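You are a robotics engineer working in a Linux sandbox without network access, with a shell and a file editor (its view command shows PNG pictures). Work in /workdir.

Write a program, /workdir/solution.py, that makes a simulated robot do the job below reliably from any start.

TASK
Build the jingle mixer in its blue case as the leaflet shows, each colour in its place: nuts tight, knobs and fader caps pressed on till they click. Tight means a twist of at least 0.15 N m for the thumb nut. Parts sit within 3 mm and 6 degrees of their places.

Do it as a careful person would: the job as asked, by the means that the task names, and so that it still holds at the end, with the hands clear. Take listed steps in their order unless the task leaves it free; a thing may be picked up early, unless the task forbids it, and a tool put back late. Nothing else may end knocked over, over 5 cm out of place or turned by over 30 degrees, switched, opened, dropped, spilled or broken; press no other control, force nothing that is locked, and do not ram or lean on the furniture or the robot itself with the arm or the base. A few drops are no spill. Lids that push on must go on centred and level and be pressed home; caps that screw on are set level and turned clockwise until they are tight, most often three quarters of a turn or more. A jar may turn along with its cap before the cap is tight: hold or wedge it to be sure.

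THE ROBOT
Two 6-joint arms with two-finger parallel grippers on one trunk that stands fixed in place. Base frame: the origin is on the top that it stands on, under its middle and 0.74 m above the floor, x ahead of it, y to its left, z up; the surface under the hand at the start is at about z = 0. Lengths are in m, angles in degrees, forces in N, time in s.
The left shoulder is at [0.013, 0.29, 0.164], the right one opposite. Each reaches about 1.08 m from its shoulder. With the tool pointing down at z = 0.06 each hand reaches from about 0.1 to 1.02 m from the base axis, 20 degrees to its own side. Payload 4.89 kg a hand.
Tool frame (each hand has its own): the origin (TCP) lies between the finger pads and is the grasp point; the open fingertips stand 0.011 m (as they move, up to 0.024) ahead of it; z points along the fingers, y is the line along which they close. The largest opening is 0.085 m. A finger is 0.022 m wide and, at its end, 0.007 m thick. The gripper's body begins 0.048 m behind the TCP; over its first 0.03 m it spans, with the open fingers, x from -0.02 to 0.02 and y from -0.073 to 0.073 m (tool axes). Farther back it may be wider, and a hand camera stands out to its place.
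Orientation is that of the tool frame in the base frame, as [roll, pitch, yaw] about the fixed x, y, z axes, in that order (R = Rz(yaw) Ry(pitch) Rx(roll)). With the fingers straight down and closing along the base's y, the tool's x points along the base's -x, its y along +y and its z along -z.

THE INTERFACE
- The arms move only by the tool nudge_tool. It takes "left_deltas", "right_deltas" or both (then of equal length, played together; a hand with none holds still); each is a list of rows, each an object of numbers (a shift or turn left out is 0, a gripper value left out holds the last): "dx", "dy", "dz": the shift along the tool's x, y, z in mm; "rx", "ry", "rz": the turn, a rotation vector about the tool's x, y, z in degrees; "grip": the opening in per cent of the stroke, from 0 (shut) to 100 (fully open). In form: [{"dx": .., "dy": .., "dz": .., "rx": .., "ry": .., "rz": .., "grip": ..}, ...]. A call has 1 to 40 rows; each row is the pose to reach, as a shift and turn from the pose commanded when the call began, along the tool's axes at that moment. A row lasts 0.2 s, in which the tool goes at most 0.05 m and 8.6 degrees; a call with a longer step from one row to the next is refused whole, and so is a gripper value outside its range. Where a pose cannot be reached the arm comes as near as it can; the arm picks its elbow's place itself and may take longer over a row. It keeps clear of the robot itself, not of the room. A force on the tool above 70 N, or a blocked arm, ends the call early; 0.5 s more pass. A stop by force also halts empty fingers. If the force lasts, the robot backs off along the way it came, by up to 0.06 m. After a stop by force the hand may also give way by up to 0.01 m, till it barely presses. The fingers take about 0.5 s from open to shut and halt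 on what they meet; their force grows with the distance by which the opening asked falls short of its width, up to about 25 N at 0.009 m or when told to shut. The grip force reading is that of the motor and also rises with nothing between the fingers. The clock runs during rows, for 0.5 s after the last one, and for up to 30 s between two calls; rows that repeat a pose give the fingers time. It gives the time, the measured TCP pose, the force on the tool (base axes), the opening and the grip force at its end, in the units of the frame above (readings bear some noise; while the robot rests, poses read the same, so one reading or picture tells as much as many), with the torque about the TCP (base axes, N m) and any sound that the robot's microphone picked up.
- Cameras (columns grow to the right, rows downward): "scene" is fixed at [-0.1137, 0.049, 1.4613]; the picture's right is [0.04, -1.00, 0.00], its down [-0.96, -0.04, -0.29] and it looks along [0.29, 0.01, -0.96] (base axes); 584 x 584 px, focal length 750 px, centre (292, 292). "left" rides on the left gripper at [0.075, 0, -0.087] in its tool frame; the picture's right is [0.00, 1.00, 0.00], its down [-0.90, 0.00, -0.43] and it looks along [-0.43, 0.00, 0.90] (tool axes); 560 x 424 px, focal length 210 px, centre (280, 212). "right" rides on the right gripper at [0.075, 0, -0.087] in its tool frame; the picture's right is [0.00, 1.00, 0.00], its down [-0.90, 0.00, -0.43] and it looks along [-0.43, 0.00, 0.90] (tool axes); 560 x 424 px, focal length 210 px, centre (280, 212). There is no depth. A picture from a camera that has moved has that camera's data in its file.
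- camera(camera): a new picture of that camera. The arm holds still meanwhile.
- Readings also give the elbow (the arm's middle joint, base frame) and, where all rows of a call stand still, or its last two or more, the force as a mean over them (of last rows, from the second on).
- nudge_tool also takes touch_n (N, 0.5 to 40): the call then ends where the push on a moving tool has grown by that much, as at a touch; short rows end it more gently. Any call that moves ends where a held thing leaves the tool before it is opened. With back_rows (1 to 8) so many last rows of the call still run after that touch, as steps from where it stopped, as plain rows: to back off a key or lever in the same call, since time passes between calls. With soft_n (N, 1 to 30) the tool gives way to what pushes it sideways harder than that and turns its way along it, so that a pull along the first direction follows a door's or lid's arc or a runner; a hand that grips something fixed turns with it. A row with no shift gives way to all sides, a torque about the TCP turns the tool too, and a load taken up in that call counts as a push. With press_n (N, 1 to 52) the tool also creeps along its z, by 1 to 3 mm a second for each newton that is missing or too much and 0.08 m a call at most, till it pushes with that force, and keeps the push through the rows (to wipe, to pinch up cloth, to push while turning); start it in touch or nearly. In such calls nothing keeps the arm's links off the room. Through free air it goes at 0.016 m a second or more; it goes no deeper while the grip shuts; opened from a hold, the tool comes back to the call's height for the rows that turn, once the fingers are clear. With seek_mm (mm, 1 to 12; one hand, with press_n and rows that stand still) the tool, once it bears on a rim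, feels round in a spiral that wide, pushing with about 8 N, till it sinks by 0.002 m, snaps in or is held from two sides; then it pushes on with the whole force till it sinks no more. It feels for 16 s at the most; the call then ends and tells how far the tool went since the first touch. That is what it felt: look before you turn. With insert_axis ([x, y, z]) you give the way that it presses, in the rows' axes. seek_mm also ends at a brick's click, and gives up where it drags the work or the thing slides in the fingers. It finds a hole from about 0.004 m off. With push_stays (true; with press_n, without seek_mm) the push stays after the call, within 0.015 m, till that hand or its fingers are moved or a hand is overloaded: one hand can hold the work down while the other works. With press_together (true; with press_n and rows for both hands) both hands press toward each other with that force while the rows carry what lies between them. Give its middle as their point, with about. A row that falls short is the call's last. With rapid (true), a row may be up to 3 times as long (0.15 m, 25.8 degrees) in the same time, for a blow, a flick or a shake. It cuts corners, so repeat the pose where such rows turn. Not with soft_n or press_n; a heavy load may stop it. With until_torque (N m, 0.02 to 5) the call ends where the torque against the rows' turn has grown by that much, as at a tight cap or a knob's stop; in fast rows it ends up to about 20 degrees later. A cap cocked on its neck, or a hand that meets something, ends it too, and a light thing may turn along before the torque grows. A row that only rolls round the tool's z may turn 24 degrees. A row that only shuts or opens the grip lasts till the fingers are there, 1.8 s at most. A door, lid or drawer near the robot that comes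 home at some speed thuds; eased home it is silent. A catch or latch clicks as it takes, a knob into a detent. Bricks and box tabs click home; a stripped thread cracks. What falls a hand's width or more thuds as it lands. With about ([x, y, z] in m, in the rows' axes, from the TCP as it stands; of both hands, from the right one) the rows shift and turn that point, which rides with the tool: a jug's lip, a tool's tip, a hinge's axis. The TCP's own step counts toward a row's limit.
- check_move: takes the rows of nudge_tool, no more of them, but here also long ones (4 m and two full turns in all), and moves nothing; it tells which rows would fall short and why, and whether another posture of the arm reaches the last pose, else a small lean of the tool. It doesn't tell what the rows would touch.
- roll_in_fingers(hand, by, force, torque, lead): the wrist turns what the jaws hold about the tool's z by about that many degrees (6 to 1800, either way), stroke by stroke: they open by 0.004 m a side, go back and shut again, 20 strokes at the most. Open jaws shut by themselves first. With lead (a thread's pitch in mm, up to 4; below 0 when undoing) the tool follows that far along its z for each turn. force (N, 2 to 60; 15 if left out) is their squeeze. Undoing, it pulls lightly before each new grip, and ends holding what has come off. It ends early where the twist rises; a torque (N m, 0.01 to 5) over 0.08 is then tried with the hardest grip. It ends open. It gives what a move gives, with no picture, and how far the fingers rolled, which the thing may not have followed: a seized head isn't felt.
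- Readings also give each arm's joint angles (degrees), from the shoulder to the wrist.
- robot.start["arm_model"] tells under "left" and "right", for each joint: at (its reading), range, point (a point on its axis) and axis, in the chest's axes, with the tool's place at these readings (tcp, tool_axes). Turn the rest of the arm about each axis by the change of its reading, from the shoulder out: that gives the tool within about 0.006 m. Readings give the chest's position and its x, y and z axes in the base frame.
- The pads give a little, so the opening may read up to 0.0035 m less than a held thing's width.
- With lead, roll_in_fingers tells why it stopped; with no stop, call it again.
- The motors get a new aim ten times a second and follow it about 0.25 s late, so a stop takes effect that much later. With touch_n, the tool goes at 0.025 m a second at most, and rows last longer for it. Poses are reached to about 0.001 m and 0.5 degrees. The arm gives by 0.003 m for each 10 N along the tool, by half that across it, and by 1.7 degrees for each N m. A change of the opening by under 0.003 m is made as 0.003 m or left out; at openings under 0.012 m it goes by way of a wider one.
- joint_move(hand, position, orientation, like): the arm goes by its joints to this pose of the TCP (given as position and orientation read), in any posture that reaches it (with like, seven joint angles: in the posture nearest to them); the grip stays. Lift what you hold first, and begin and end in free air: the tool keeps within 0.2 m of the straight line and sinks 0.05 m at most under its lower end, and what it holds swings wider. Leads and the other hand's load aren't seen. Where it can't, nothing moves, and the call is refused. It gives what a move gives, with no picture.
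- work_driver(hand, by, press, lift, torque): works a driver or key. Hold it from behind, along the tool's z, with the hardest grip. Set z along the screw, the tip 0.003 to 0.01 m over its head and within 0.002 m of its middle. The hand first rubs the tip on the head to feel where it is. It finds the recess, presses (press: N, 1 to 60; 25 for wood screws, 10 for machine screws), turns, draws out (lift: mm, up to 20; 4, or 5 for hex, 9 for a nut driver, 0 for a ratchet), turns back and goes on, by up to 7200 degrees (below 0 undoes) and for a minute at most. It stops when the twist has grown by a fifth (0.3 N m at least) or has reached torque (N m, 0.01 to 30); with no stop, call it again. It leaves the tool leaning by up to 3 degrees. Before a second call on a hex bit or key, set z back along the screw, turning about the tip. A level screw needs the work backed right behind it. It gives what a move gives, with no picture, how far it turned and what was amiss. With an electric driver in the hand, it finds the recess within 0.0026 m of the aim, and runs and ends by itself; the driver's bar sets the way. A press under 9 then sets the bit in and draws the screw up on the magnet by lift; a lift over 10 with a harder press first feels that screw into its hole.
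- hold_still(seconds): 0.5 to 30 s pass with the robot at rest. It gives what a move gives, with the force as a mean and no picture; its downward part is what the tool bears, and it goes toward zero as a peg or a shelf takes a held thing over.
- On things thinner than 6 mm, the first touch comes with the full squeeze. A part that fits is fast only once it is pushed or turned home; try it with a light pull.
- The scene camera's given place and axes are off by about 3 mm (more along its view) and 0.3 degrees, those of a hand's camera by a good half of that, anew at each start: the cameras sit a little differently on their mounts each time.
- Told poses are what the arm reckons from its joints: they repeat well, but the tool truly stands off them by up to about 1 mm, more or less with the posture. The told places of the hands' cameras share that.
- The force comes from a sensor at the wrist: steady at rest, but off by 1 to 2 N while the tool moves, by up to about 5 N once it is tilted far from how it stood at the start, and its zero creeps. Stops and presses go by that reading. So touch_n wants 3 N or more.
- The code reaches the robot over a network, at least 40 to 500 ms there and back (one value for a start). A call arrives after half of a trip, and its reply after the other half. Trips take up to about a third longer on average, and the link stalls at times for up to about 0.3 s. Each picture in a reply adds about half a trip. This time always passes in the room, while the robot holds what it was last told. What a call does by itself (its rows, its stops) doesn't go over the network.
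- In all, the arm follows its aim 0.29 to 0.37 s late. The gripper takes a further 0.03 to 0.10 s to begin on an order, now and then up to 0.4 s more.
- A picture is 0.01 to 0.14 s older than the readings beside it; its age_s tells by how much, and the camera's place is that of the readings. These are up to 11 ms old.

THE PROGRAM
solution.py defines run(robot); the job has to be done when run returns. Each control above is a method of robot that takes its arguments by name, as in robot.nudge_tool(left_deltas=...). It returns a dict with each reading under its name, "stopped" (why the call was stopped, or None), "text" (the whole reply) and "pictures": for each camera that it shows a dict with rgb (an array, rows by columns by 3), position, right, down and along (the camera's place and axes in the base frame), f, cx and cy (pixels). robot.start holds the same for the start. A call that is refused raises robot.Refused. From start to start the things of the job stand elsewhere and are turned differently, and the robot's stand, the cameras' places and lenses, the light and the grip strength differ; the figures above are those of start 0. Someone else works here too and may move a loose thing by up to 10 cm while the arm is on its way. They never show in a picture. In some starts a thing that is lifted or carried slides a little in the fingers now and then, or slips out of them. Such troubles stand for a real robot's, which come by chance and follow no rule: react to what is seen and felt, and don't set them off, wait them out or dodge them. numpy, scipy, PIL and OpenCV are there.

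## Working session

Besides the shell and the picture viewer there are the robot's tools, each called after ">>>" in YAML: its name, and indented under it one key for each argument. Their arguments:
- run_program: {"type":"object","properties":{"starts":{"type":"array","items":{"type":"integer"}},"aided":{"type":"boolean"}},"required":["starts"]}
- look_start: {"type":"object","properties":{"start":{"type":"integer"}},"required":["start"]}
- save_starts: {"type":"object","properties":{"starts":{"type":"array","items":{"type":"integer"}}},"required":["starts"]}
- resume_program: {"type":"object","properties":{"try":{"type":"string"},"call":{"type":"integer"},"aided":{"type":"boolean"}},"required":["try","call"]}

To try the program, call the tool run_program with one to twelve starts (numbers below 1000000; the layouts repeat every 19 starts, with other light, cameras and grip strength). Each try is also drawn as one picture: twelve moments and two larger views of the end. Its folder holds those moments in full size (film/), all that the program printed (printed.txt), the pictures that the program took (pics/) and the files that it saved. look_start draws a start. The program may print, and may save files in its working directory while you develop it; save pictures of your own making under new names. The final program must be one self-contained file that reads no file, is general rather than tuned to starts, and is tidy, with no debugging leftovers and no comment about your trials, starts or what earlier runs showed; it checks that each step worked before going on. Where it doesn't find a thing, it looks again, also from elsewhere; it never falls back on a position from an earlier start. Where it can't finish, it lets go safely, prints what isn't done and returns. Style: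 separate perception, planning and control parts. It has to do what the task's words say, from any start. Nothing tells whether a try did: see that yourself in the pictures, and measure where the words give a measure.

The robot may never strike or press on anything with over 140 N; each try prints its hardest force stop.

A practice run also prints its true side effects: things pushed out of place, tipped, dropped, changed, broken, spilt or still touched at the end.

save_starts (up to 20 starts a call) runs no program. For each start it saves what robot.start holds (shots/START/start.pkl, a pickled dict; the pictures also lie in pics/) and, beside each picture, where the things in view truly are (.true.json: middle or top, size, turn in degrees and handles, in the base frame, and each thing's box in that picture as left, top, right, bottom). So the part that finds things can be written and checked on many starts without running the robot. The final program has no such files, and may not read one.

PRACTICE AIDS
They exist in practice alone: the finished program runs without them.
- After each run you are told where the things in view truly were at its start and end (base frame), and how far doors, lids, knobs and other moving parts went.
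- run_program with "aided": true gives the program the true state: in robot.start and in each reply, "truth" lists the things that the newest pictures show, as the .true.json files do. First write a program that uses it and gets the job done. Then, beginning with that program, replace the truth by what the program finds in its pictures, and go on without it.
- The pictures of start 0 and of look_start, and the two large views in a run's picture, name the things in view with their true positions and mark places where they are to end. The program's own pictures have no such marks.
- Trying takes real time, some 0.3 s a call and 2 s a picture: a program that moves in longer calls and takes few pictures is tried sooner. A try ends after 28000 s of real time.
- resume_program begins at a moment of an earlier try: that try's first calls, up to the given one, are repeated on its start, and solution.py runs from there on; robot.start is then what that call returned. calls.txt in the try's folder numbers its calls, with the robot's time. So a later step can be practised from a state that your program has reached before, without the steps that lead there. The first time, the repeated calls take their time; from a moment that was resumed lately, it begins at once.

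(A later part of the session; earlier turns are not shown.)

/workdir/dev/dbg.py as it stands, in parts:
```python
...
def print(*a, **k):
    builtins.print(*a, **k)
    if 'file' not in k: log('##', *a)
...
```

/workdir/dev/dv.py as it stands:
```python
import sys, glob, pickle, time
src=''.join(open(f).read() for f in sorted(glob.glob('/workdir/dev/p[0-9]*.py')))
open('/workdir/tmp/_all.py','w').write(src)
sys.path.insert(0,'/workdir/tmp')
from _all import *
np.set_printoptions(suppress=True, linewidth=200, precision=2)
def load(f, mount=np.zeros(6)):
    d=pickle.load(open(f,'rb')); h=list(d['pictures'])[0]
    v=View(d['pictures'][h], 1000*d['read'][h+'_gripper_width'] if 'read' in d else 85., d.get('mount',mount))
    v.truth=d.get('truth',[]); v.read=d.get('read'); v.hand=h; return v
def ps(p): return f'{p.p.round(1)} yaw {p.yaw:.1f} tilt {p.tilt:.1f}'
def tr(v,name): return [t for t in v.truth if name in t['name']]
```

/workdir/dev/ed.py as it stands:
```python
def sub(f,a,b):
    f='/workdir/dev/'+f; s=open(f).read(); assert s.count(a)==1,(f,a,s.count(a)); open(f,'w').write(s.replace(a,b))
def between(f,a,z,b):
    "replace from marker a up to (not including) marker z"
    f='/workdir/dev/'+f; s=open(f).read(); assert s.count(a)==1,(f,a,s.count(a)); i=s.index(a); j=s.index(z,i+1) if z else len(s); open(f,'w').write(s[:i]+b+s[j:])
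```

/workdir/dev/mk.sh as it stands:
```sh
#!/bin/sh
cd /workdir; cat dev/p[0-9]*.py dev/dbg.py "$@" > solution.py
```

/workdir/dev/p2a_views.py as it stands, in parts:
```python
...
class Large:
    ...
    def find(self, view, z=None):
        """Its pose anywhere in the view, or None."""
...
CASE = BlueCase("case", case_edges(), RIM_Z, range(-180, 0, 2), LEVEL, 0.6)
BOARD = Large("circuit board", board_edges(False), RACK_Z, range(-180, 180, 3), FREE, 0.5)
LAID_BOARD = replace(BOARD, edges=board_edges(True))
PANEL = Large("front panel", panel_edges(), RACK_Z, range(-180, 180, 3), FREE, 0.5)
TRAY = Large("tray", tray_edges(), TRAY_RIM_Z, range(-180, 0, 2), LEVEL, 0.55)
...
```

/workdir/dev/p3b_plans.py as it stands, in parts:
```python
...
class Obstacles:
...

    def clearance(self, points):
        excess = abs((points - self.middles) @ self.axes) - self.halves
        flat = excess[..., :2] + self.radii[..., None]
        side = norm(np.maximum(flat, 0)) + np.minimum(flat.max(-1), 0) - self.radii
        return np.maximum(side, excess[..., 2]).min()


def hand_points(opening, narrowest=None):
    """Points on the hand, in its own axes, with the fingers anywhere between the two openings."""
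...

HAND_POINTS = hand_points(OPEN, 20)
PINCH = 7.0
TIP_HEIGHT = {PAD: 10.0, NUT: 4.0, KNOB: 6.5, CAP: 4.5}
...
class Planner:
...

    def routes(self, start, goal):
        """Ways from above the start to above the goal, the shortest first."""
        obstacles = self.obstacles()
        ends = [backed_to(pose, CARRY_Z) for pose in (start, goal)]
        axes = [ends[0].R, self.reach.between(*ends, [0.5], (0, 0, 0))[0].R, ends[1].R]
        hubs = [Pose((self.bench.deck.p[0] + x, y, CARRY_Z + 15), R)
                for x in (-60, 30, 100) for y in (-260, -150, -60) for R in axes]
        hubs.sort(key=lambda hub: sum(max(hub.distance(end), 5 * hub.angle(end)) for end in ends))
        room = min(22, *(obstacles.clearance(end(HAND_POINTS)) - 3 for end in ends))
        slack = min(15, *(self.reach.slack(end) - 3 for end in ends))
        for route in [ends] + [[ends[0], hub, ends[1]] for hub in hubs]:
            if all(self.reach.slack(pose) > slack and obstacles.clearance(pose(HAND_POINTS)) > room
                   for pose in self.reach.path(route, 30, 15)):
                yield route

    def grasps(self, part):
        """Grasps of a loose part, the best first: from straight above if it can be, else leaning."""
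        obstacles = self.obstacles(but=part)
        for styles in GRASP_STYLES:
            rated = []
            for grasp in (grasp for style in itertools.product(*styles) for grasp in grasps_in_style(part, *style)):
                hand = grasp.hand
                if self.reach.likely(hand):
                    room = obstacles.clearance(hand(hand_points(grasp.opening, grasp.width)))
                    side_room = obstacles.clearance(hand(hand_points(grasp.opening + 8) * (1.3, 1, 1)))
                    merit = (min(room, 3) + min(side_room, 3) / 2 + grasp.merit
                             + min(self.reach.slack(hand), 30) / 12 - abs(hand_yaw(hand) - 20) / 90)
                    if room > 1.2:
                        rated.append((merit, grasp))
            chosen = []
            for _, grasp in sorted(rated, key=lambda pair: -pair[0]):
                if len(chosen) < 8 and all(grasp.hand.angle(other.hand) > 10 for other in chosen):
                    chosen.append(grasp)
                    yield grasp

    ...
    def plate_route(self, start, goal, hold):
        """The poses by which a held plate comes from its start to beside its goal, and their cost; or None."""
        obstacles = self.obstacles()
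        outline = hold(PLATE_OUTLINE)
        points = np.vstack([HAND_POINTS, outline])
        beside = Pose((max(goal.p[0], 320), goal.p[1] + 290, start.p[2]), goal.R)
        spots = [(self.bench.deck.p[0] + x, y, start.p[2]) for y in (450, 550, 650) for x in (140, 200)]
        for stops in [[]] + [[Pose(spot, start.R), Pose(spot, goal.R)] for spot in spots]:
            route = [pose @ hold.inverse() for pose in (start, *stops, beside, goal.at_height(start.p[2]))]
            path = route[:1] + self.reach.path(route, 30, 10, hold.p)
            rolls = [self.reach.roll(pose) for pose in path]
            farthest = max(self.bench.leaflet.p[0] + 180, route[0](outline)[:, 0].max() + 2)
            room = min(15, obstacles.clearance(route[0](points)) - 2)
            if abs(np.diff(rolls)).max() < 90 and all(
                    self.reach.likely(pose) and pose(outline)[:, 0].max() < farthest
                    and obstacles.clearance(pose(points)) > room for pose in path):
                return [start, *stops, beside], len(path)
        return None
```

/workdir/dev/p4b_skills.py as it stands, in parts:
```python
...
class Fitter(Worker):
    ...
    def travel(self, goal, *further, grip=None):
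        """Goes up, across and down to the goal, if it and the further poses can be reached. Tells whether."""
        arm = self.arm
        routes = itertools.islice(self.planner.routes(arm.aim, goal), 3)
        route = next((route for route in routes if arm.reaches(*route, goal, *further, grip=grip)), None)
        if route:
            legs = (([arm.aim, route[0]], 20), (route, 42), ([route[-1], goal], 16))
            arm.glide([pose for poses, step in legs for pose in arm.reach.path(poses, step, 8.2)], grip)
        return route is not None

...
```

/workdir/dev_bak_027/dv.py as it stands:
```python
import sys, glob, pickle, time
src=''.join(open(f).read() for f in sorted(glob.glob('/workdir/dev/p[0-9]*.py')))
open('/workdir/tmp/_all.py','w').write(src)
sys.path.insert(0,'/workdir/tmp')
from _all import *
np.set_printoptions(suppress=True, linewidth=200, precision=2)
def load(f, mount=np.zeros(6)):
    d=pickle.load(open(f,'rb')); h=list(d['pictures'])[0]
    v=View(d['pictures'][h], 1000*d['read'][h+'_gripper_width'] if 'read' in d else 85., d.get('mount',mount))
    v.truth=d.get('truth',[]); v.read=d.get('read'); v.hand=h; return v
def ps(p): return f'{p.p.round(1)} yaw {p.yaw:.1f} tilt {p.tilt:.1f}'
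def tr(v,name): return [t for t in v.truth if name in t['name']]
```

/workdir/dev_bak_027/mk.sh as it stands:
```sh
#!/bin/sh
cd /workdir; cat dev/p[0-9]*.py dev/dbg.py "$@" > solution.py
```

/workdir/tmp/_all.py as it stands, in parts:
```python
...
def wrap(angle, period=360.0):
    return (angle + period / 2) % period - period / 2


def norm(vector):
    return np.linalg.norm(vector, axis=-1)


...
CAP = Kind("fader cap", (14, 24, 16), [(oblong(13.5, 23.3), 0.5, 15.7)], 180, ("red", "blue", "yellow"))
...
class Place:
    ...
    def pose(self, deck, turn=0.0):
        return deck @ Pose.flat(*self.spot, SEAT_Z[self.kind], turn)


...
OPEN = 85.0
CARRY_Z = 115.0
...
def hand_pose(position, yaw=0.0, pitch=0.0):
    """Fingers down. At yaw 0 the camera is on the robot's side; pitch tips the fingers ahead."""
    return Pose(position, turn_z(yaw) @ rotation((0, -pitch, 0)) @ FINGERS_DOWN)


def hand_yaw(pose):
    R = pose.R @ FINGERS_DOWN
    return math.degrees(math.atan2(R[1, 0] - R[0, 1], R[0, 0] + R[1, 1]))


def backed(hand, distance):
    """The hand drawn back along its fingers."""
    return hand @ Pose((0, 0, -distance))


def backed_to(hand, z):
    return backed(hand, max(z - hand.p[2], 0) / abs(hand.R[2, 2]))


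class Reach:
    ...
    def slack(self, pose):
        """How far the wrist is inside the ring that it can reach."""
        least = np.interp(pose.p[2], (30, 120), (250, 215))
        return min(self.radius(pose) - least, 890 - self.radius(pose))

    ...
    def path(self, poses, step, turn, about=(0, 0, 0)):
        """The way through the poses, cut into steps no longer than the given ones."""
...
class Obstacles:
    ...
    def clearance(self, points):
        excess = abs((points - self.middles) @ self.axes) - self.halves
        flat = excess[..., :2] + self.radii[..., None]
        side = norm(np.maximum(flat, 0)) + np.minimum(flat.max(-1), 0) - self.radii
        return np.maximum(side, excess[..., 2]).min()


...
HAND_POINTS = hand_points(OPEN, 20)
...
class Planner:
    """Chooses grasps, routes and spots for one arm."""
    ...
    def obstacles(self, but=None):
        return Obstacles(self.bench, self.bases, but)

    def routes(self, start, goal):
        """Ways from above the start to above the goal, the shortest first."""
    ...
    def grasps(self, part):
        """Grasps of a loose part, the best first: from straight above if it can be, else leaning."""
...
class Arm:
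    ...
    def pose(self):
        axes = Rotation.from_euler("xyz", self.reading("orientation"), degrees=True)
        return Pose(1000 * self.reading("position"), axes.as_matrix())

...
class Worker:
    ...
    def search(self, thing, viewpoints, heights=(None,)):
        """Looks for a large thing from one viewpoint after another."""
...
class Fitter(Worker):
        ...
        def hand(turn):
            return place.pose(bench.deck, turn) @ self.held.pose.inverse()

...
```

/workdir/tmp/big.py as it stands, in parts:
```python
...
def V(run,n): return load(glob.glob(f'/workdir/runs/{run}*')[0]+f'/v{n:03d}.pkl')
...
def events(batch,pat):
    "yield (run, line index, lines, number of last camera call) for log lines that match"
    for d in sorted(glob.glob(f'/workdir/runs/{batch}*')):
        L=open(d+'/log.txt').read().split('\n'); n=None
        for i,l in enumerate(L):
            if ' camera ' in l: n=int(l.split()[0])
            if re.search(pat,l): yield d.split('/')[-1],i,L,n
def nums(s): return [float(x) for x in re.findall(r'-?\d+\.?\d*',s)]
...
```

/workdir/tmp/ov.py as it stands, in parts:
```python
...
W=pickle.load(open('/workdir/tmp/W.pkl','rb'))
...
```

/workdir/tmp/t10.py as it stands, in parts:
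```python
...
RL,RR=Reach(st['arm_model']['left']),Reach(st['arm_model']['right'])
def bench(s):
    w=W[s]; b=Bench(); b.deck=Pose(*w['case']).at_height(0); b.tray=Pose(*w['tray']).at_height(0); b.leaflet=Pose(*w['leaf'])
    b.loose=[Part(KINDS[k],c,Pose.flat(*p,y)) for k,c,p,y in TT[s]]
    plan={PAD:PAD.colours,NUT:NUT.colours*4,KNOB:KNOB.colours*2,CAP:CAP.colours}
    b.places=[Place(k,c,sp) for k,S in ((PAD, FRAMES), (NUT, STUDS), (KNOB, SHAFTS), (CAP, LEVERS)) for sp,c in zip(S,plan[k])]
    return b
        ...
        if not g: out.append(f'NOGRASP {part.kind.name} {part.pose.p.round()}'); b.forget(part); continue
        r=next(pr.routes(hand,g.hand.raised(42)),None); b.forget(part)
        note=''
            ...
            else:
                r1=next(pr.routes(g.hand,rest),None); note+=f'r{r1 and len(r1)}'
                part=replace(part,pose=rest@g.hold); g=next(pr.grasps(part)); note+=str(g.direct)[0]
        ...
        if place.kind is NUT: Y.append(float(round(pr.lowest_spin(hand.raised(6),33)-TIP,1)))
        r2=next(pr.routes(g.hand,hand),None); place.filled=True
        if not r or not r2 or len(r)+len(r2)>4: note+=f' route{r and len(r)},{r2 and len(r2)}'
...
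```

```bash
cd /workdir; cat > tmp/t30.py <<'E'
from t10 import *
b=bench(15); b.top=PANEL
pr=Planner(b,RR,[RL.base,RR.base]); hand=hand_pose(b.deck.p+(40,0,150))
print(b.deck.p,b.leaflet.p)
for part in b.loose:
    if part.pose.p[0]<60:
        print(part.kind.name,part.colour,part.pose.p)
        for g in itertools.islice(pr.grasps(part),6):
            ob=pr.obstacles(); e=backed_to(g.hand,CARRY_Z)
            r=next(pr.routes(hand,backed(g.hand,42)),None)
            print('  ',hand_yaw(g.hand),round(180-g.hand.tilt),g.direct,ob.clearance(e(HAND_POINTS)),RR.slack(e),r and len(r))
E
cd /workdir; PYTHONPATH=$PYTHONPATH:tmp python tmp/t30.py; python tmp/t10.py 15
```

```text
[222.12 107.05   0.  ] [412.45  29.53   3.64]
knob blue [-32. -94.   0.]
   14.999999999999998 0 True 6.086024346706019 121.7884887049616 None
   -45.000000000000014 0 True -3.1206474318885356 121.7884887049616 3
   135.0 0 True -3.120647431888557 121.7884887049616 3
   -165.00000000000003 0 True 6.086024346706012 121.7884887049616 None
   90.0 0 True 10.690470119715016 121.7884887049616 3
   -14.999999999999996 0 True -24.136677726799938 121.7884887049616 3
fader cap red [  14.44 -282.16    0.  ]
   -46.73373118461032 30 False 72.97519793030881 97.97002715403096 3
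   43.26626881538969 42 False 64.5990911077835 120.77218835029714 2
   133.2662688153897 42 False 74.02703096623831 169.2692747281181 None
   -71.73373118461028 30 False 11.208017573849908 105.52350970547087 3
   68.26626881538971 42 False 27.09793982390667 155.82985786908972 2
   108.26626881538971 42 False -18.54800482076737 177.95085859255772 2
fader cap blue [ 36.8  -90.92   0.  ]
   5.613144755842289 0 True -18.020661451410554 112.95155322303026 2
   -174.38685524415774 0 True -18.02066145141053 112.95155322303026 2
   95.61314475584228 0 False 7.939830373452914 112.95155322303026 3
   5.613144755842289 0 True -14.725157069159316 113.06663188652198 3
   -174.38685524415774 0 True -14.725157069159291 113.06663188652198 2
   95.61314475584228 0 False 13.5670097099486 105.95427387025632 3
15 0.6 4.1 ['-', '2/15', '2/15', '-', '2/15', '2/15', '-', '2/15', '2/15', '-', '-', '-'] ['2/21', '-', '2/25', '-'] nob[-32. -94.]  routeNone,None nob[ 280. -220.] ind(p15 w20 x0)r2T cap[ 200. -160.] ind(p30 w24 x9)r3T route3,2 cap[ 37. -91.]  route3,3 cap[ 200. -160.] ind(p15 w14 x-4)r2T
```

```bash
cd /workdir/dev; cat > /tmp/e.py <<'E'
from ed import *
sub('p3b_plans.py','''    def clearance(self, points):
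        excess''','''    def clearance(self, points):
        return self.clearances(points).min()

    def clearances(self, points):
        """How far the points are from each of the blocks."""
        excess''')
sub('p3b_plans.py','return np.maximum(side, excess[..., 2]).min()','return np.maximum(side, excess[..., 2]).min(1)')
sub('p3b_plans.py','''    def routes(self, start, goal):
        """Ways from above the start to above the goal, the shortest first."""
        obstacles = self.obstacles()
''','''    def routes(self, start, goal, opening):
        """Ways from above the start to above the goal, the shortest first."""
        obstacles, points = self.obstacles(), hand_points(opening, 0)
''')
sub('p3b_plans.py','''room = min(22, *(obstacles.clearance(end(HAND_POINTS)) - 3 for end in ends))''','''room = (np.minimum(*(obstacles.clearances(end(points)) for end in ends)) - 3).clip(0, 22)''')
sub('p3b_plans.py','''obstacles.clearance(pose(HAND_POINTS)) > room
                   for pose in self.reach.path(route, 30, 15)):''','''(obstacles.clearances(pose(points)) > room).all()
                   for pose in self.reach.path(route, 30, 15)):''')
sub('p3b_plans.py','HAND_POINTS = hand_points(OPEN, 20)\n','')
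sub('p3b_plans.py','np.vstack([HAND_POINTS, outline])','np.vstack([hand_points(30, 0), outline])')
sub('p4b_skills.py','self.planner.routes(arm.aim, goal)','self.planner.routes(arm.aim, goal, grip or arm.opening)')
E
python /tmp/e.py 2>&1 || (cp /tmp/e.py e_.py; python e_.py; rm e_.py); cd ..; sed -i 's/pr.routes(hand,g.hand.raised(42))/pr.routes(hand,backed(g.hand,42),45)/; s/pr.routes(g.hand,rest)/pr.routes(g.hand,rest,g.width)/; s/pr.routes(g.hand,hand)/pr.routes(g.hand,hand,g.width)/' tmp/t10.py; python tmp/t10.py | sed "s/\['[^]]*\]//g"; grep -n HAND_POINTS dev/*.py
```

```text
Traceback (most recent call last):
  File "/tmp/e.py", line 1, in <module>
    from ed import *
ModuleNotFoundError: No module named 'ed'
1 1.1 4.4   nut[ 380. -120.] ind(p0 w24.5 x-7)r2T nob[ 400. -120.] ind(p0 w20 x7)r2T cap[ 160. -140.] ind(p0 w24 x0)r2T cap[ 86. -57.]  route3,2 cap[ 160. -140.] ind(p42 w24 x-12)r2T
[-90, -90, -180, -90, 105, 41.1, 30, 41.1, 45, 41.1, -150, 46.1, 60, 45, 45, 90, 45, 45, 0, -180, -180]
2 1.1 3.1   cap[ 160. -140.] ind(p42 w24 x-12)r2T cap[ 160. -140.] ind(p15 w14 x1)r2T
3 0.4 3.2   cap[ 300. -240.] ind(p15 w14 x-9)r2T cap[ 160. -140.] ind(p30 w24 x-9)r3T route3,2
4 0.6 3.8   nut[ 465. -259.]  route3,3 nob[ 320. -280.] ind(p15 w20 x-5)r2T cap[ 260. -200.] ind(p15 w14 x-4)r2T cap[ 240. -180.] ind(p42 w24 x-12)r2T route3,2
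5 0.5 3.7   cap[ 240. -180.] ind(p30 w24 x9)r3T route3,2 cap[ 240. -140.] ind(p0 w24 x0)r2T cap[ 260. -200.] ind(p15 w14 x1)r2T
6 0.2 5.6   nut[ 320. -280.] ind(p15 w24.5 x-4)r2T nob[ 320. -180.] ind(p0 w20 x7)r2T nob[ 280. -220.] ind(p15 w20 x0)r2T nob[ -25. -167.]  route3,3 nob[ 320. -280.] ind(p15 w20 x-0)r2T cap[ 240. -180.] ind(p15 w24 x-4)r2T cap[  70. -161.]  route3,2 cap[ 240. -180.] ind(p30 w14 x-9)r2T route3,2
7 0.7 4.6   nob[ 280. -220.] ind(p15 w20 x0)r2T cap[ 260. -120.] ind(p15 w24 x-4)r3T route3,2
8 1.1 5.2   nut[ 420. -140.] ind(p0 w24.5 x-7)r2T cap[ 300. -220.] ind(p30 w14 x-9)r2T cap[ 160. -140.] ind(p15 w24 x1)r2T
9 0.6 5.2   nob[ 320. -280.] ind(p15 w20 x-5)r2T cap[ 280. -220.] ind(p15 w14 x1)r2T cap[ 240. -160.] ind(p15 w24 x4)r2T route3,2 cap[ 240. -180.] ind(p15 w14 x-9)r2T
10 0.6 3.8   cap[ 240. -180.] ind(p30 w24 x9)r3T routeNone,2 cap[ 240. -180.] ind(p15 w24 x-4)r2T
11 1.0 3.7   cap[160. -40.] ind(p30 w24 x-9)r3T routeNone,2 cap[ 320. -280.] ind(p15 w24 x-9)r2T
12 0.2 4.7   nob[ 320. -280.] ind(p15 w20 x-5)r2T cap[ 240. -180.] ind(p30 w14 x-9)r2T cap[ 280. -220.] ind(p42 w14 x-12)r2T
13 0.6 5.0   nob[ 400. -240.] ind(p0 w20 x7)r2T cap[ 160. -140.] ind(p30 w24 x-9)r2T cap[ 160. -140.] ind(p15 w14 x-4)r2T
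14 0.6 4.4   pad[ 461. -312.]  route3,2 nob[ 340. -340.] ind(p15 w20 x0)r2T cap[ 280. -220.] ind(p15 w14 x-4)r2T cap[ 320. -280.] ind(p30 w14 x-9)r2T
15 0.7 5.3   nob[-32. -94.]  route3,3 nob[ 280. -220.] ind(p15 w20 x0)r2T cap[ 200. -160.] ind(p30 w24 x9)rNoneT route3,2 cap[ 37. -91.]  routeNone,3 cap[ 200. -160.] ind(p15 w14 x-4)r2T
16 0.6 3.9   nob[ 320. -280.] ind(p15 w20 x-5)r2T cap[ 240. -180.] ind(p30 w24 x9)r2T route3,2 cap[ 240. -180.] ind(p30 w24 x-9)r2T
17 0.7 3.1   cap[ 160. -140.] ind(p42 w14 x-12)r2T cap[ 160. -140.] ind(p15 w14 x1)r2T
18 0.2 5.7   nut[ 260. -180.] ind(p0 w24.5 x-7)r2T nob[ 320. -280.] ind(p0 w20 x7)r2T nob[ 320. -280.] ind(p15 w20 x-5)r2T cap[ 280. -220.] ind(p15 w24 x1)r2T cap[ 240. -180.] ind(p0 w24 x7)r2T cap[ 240. -180.] ind(p30 w14 x-9)r2T
19 0.9 2.9   nob[ 300. -240.] ind(p0 w20 x7)r2T cap[ 220. -160.] ind(p15 w14 x1)r2T cap[ -11. -165.]  route3,3
```

```bash
cd /workdir; cat > tmp/t30.py <<'E'
from t10 import *
for s in (10,11,15):
  b=bench(s); b.top=PANEL
  pr=Planner(b,RR,[RL.base,RR.base]); hand=hand_pose(b.deck.p+(40,0,150))
  print(s,b.deck.p,b.leaflet.p)
  b.loose=[p for p in b.loose if p.kind is CAP]
  for part in b.loose:
        print(part.kind.name,part.colour,part.pose.p)
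        for g in itertools.islice(pr.grasps(part),5):
            ob=pr.obstacles(); e=backed_to(g.hand,CARRY_Z)
            r=next(pr.routes(hand,backed(g.hand,42),45),None)
            r2=next(pr.routes(g.hand,hand,g.width),None)
            c=ob.clearances(e(hand_points(45,0)))
            print('  ',round(hand_yaw(g.hand)),round(180-g.hand.tilt),g.direct,c.min().round(1),c.argmin(),RR.slack(e).round(),r and len(r),r2 and len(r2))
E
cd /workdir; PYTHONPATH=$PYTHONPATH:tmp python tmp/t30.py
```

```text
10 [272.7  111.42   0.  ] [457.81   5.85   2.81]
fader cap red [  13.21 -274.15    0.  ]
   -88 30 False -14.7 3 111.0 None 3
   -63 30 False 36.5 3 112.0 3 3
   67 42 False 27.7 3 163.0 2 2
   67 30 False 38.4 3 93.0 2 2
   117 42 False 24.8 3 185.0 None None
fader cap blue [ 156.81 -111.8     0.  ]
   13 0 True 61.4 25 106.0 2 2
   -167 0 True 61.4 25 106.0 2 2
   13 0 True 63.7 25 104.0 2 2
   -167 0 True 63.7 25 104.0 2 2
   13 15 False 54.9 25 156.0 2 2
fader cap yellow [ 193.44 -220.5     4.  ]
   32 15 False 69.3 28 105.0 2 2
   7 30 False 69.0 28 161.0 2 2
   32 30 False 69.0 28 189.0 2 2
   7 42 False 70.0 28 224.0 2 2
   32 42 False 70.0 28 258.0 2 2
11 [319.81  58.56   0.  ] [524.16  -6.02   4.27]
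fader cap red [  85.39 -246.41    0.  ]
   100 30 False -16.7 3 131.0 None 2
   -80 30 False -16.7 3 131.0 None 3
   35 30 False 73.0 26 107.0 2 2
   10 42 False 73.7 28 130.0 2 2
   75 30 False 52.1 3 135.0 2 2
fader cap blue [ 196.29 -100.04    0.  ]
   90 0 True 45.3 13 131.0 2 2
   0 0 False 45.3 13 131.0 2 2
   -90 0 True 45.3 13 131.0 2 2
   180 0 False 45.3 13 131.0 2 2
   90 0 True 45.3 13 131.0 2 2
fader cap yellow [ 243.35 -311.7     4.  ]
   19 15 False 66.7 5 78.0 2 2
   -161 15 False 69.3 28 78.0 2 2
   19 30 False 69.0 28 169.0 2 2
   19 42 False 70.0 28 240.0 2 2
   -6 30 False 69.0 28 152.0 2 2
15 [222.12 107.05   0.  ] [412.45  29.53   3.64]
fader cap yellow [ 106. -186.    0.]
   1 15 False 73.3 26 55.0 2 2
   -179 15 False 73.3 26 55.0 2 2
   1 30 False 73.0 26 109.0 2 2
   1 42 False 74.0 26 163.0 2 2
   -179 30 False 73.0 26 109.0 2 2
fader cap red [  14.44 -282.16    0.  ]
   -47 30 False 73.0 27 98.0 3 3
   43 42 False 74.0 26 121.0 2 2
   133 42 False 74.0 27 169.0 None None
   -72 30 False 11.2 3 106.0 3 3
   68 42 False 27.1 3 156.0 2 2
fader cap blue [ 36.8  -90.92   0.  ]
   6 0 True -4.6 3 113.0 None 3
   -174 0 True -4.6 3 113.0 None 3
   96 0 False 7.9 3 113.0 3 3
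   6 0 True -2.6 3 113.0 None 3
   -174 0 True -2.6 3 113.0 None 3
```

```bash
cd /workdir/dev; cat > e_.py <<'E'
from ed import *
sub('p3b_plans.py','''        room = (np.minimum(*(obstacles.clearances(end(points)) for end in ends)) - 3).clip(0, 22)
''','''        at_start, at_goal = (obstacles.clearances(end(points)) - 3 for end in ends)
        room = np.minimum(at_start, at_goal.clip(0, 22))
''')
sub('p3b_plans.py','''                    if room > 1.2:
''','''                    if room > 1.2 and obstacles.clearance(backed_to(hand, CARRY_Z)(hand_points(grasp.width))) > 2:
''')
E
python e_.py; rm e_.py; cd ..; ls survey/1; cat > tmp/t31.py <<'E'
from ov import *
for s in range(1,20):
    out=[]
    for f in sorted(glob.glob(f'survey/{s}/*.pkl')):
        v=load(f); n=f.split('/')[-1][:-4]
        if n[0]=='L' and n in('L1','L2','L3','L4'):
            for th in (BOARD,):
                t=tr(v,th.name); p=th.find(v)
                if t and p: out.append(f"{n}:{norm(p.p[:2]-1000*np.array(t[0]['centre'][:2])):.1f}/{wrap(p.yaw-t[0]['yaw']):.1f}/z{p.p[2]:.0f}")
                else: out.append(f'{n}:{"MISS" if t else "FALSE" if p else "-"}')
        if n[0]=='C' or n=='L0':
            p=CASE.find(v); out.append(f"{n} case {p and norm(p.p[:2]-W[s]['case'][0][:2]).round(1)}")
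    print(s,*out)
E
python tmp/t31.py
```

```text
L1.pkl
L1.png
L2.pkl
L2.png
L3.pkl
L3.png
R0.pkl
R0.png
R1.pkl
R1.png
R2.pkl
R2.png
R3.pkl
R3.png
R4.pkl
R4.png
calls.txt
film
film.png
pics
printed.txt
solution.py
1 L1:5.2/0.1/z23 L2:4.7/-0.1/z21 L3:4.8/-0.0/z21
2 L1:0.5/-0.0/z20 L2:0.9/-0.2/z16 L3:0.8/-0.2/z19
3 L1:2.9/0.5/z20 L2:2.6/0.4/z17 L3:2.4/0.4/z21
4 L1:3.5/-0.0/z18 L2:MISS L3:2.4/-0.2/z18
5 L1:1.5/0.2/z18 L2:MISS L3:0.6/0.1/z16
6 L1:5.6/0.9/z21 L2:MISS L3:2.8/0.8/z21
7 L1:4.8/0.1/z21 L2:MISS L3:5.5/0.1/z19
8 L1:1.7/-0.2/z19 L2:3.1/-0.4/z15 L3:2.3/-0.3/z18
9 L1:2.8/0.5/z23 L2:MISS L3:3.5/0.3/z21
10 L1:2.2/0.3/z20 L2:MISS L3:3.2/0.2/z19
11 L1:1.6/-0.2/z21 L2:1.3/-0.3/z20 L3:1.2/-0.4/z20
12 L1:3.4/-0.2/z17 L2:MISS L3:3.1/-0.4/z17
13 L1:1.9/0.3/z17 L2:2.9/0.2/z13 L3:0.6/0.2/z16
14 L1:2.3/-0.2/z16 L2:MISS L3:2.3/-0.3/z16
15 L1:3.2/0.1/z18 L2:MISS L3:2.4/0.1/z18
16 L1:1.5/0.0/z18 L2:MISS L3:1.2/-0.1/z16
17 L1:1.4/0.3/z14 L2:2.7/0.0/z9 L3:2.0/0.2/z13
18 L1:1.3/-0.0/z18 L2:MISS L3:1.8/-0.1/z18
19 L1:2.0/0.2/z21 L2:MISS L3:2.2/0.1/z19
```

```bash
cd /workdir/tmp; cat > t32.py <<'E'
from big import *
for run,i,L,n in events('029',r"> search \('(case|circuit board|front panel)"):
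    name=re.search(r"'([a-z ]*)'",L[i]).group(1); th={'case':CASE,'circuit board':BOARD,'front panel':PANEL}[name]
    if th is PANEL: continue
    v=V(run,n); p=th.find(v); a=nums(L[i])
    print(run,n,name[:5],v.hand[0],p and (p.p-a[:3]).round(1),end=' | ')
E
python t32.py | fold -w 200
```

```text
029_start39 6 case r [ 0. -0.  0.] | 029_start39 33 case l [0. 0. 0.] | 029_start39 45 case l [ 0. -0.  0.] | 029_start39 48 circu l [-0.   0.1  0.6] | 029_start40 7 case r [-0. -0. -0.] | 029_start40
 34 case l [ 0. -0.  0.] | 029_start40 46 case l [ 0. -0.  0.] | 029_start40 49 circu l [0.  0.1 0.4] | 029_start41 7 case r [ 0. -0. -0.] | 029_start41 34 case l [-0. -0. -0.] | 029_start41 46 case l
 [ 0. -0. -0.] | 029_start41 49 circu l [0.  0.1 0.3] | 029_start41 195 case l [-0. -0.  0.] | 029_start42 7 case r [-0. -0. -0.] | 029_start42 34 case l [-0. -0. -0.] | 029_start42 46 case l [ 0. -0.
  0.] | 029_start42 49 circu l [-0.1  0.1  0.3] | 029_start43 7 case r [ 0. -0. -0.] | 029_start43 34 case l [ 0. -0. -0.] | 029_start43 46 case l [-0. -0. -0.] | 029_start43 49 circu l [ 0.1 -0.   0.
1] | 029_start44 6 case r [-0. -0. -0.] | 029_start44 33 case l [-0.  0. -0.] | 029_start44 45 case l [-0. -0. -0.] | 029_start44 48 circu l [-0.1  0.1  0.4] | 029_start44 61 case l [ 0. -0.  0.] | 02
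9_start44 64 circu l [-0.1  0.1  0.2] | 029_start44 157 case l [-0. -0.  0.] | 029_start45 7 case r [-0.  0. -0.] | 029_start45 34 case l [ 0. -0. -0.] | 029_start45 46 case l [-0.  0.  0.] | 029_star
t45 49 circu l [-0.1  0.1  0.6] | 029_start45 62 case l [-0. -0. -0.] | 029_start45 65 circu l [-0.1  0.1  0.6] | 029_start45 213 case r None | 029_start45 234 case r None | 029_start45 253 case r Non
e | 029_start46 7 case r [0. 0. 0.] | 029_start46 34 case l [0. 0. 0.] | 029_start46 46 case l [-0. -0.  0.] | 029_start46 49 circu l [0.  0.1 0.5] | 029_start46 174 case l [ 0. -0.  0.] | 029_start47
 7 case r [ 0. -0.  0.] | 029_start47 34 case l [ 0. -0. -0.] | 029_start47 46 case l [-0. -0. -0.] | 029_start47 49 circu l [-0.   0.1  0.2] | 029_start48 7 case r [ 0. -0.  0.] | 029_start48 34 case
 l [-0. -0. -0.] | 029_start48 46 case l [ 0.  0. -0.] | 029_start48 49 circu l [0.  0.2 0.4] | 029_start48 222 case l [-0.  0. -0.] | 029_start49 7 case r [ 0.  0. -0.] | 029_start49 34 case l [0. 0.
 0.] | 029_start49 46 case l [-0.  0.  0.] | 029_start49 49 circu l [-0.   0.1  0.5] | 029_start50 7 case r [-0. -0.  0.] | 029_start50 34 case l [ 0. -0.  0.] | 029_start50 46 case l [-0.  0. -0.] | 
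029_start50 49 circu l [-0.1  0.1  0.3] | 
```

```bash
cd /workdir; dev/mk.sh; python -c "import ast;ast.parse(open('solution.py').read())"
```

```text
(no output)
```

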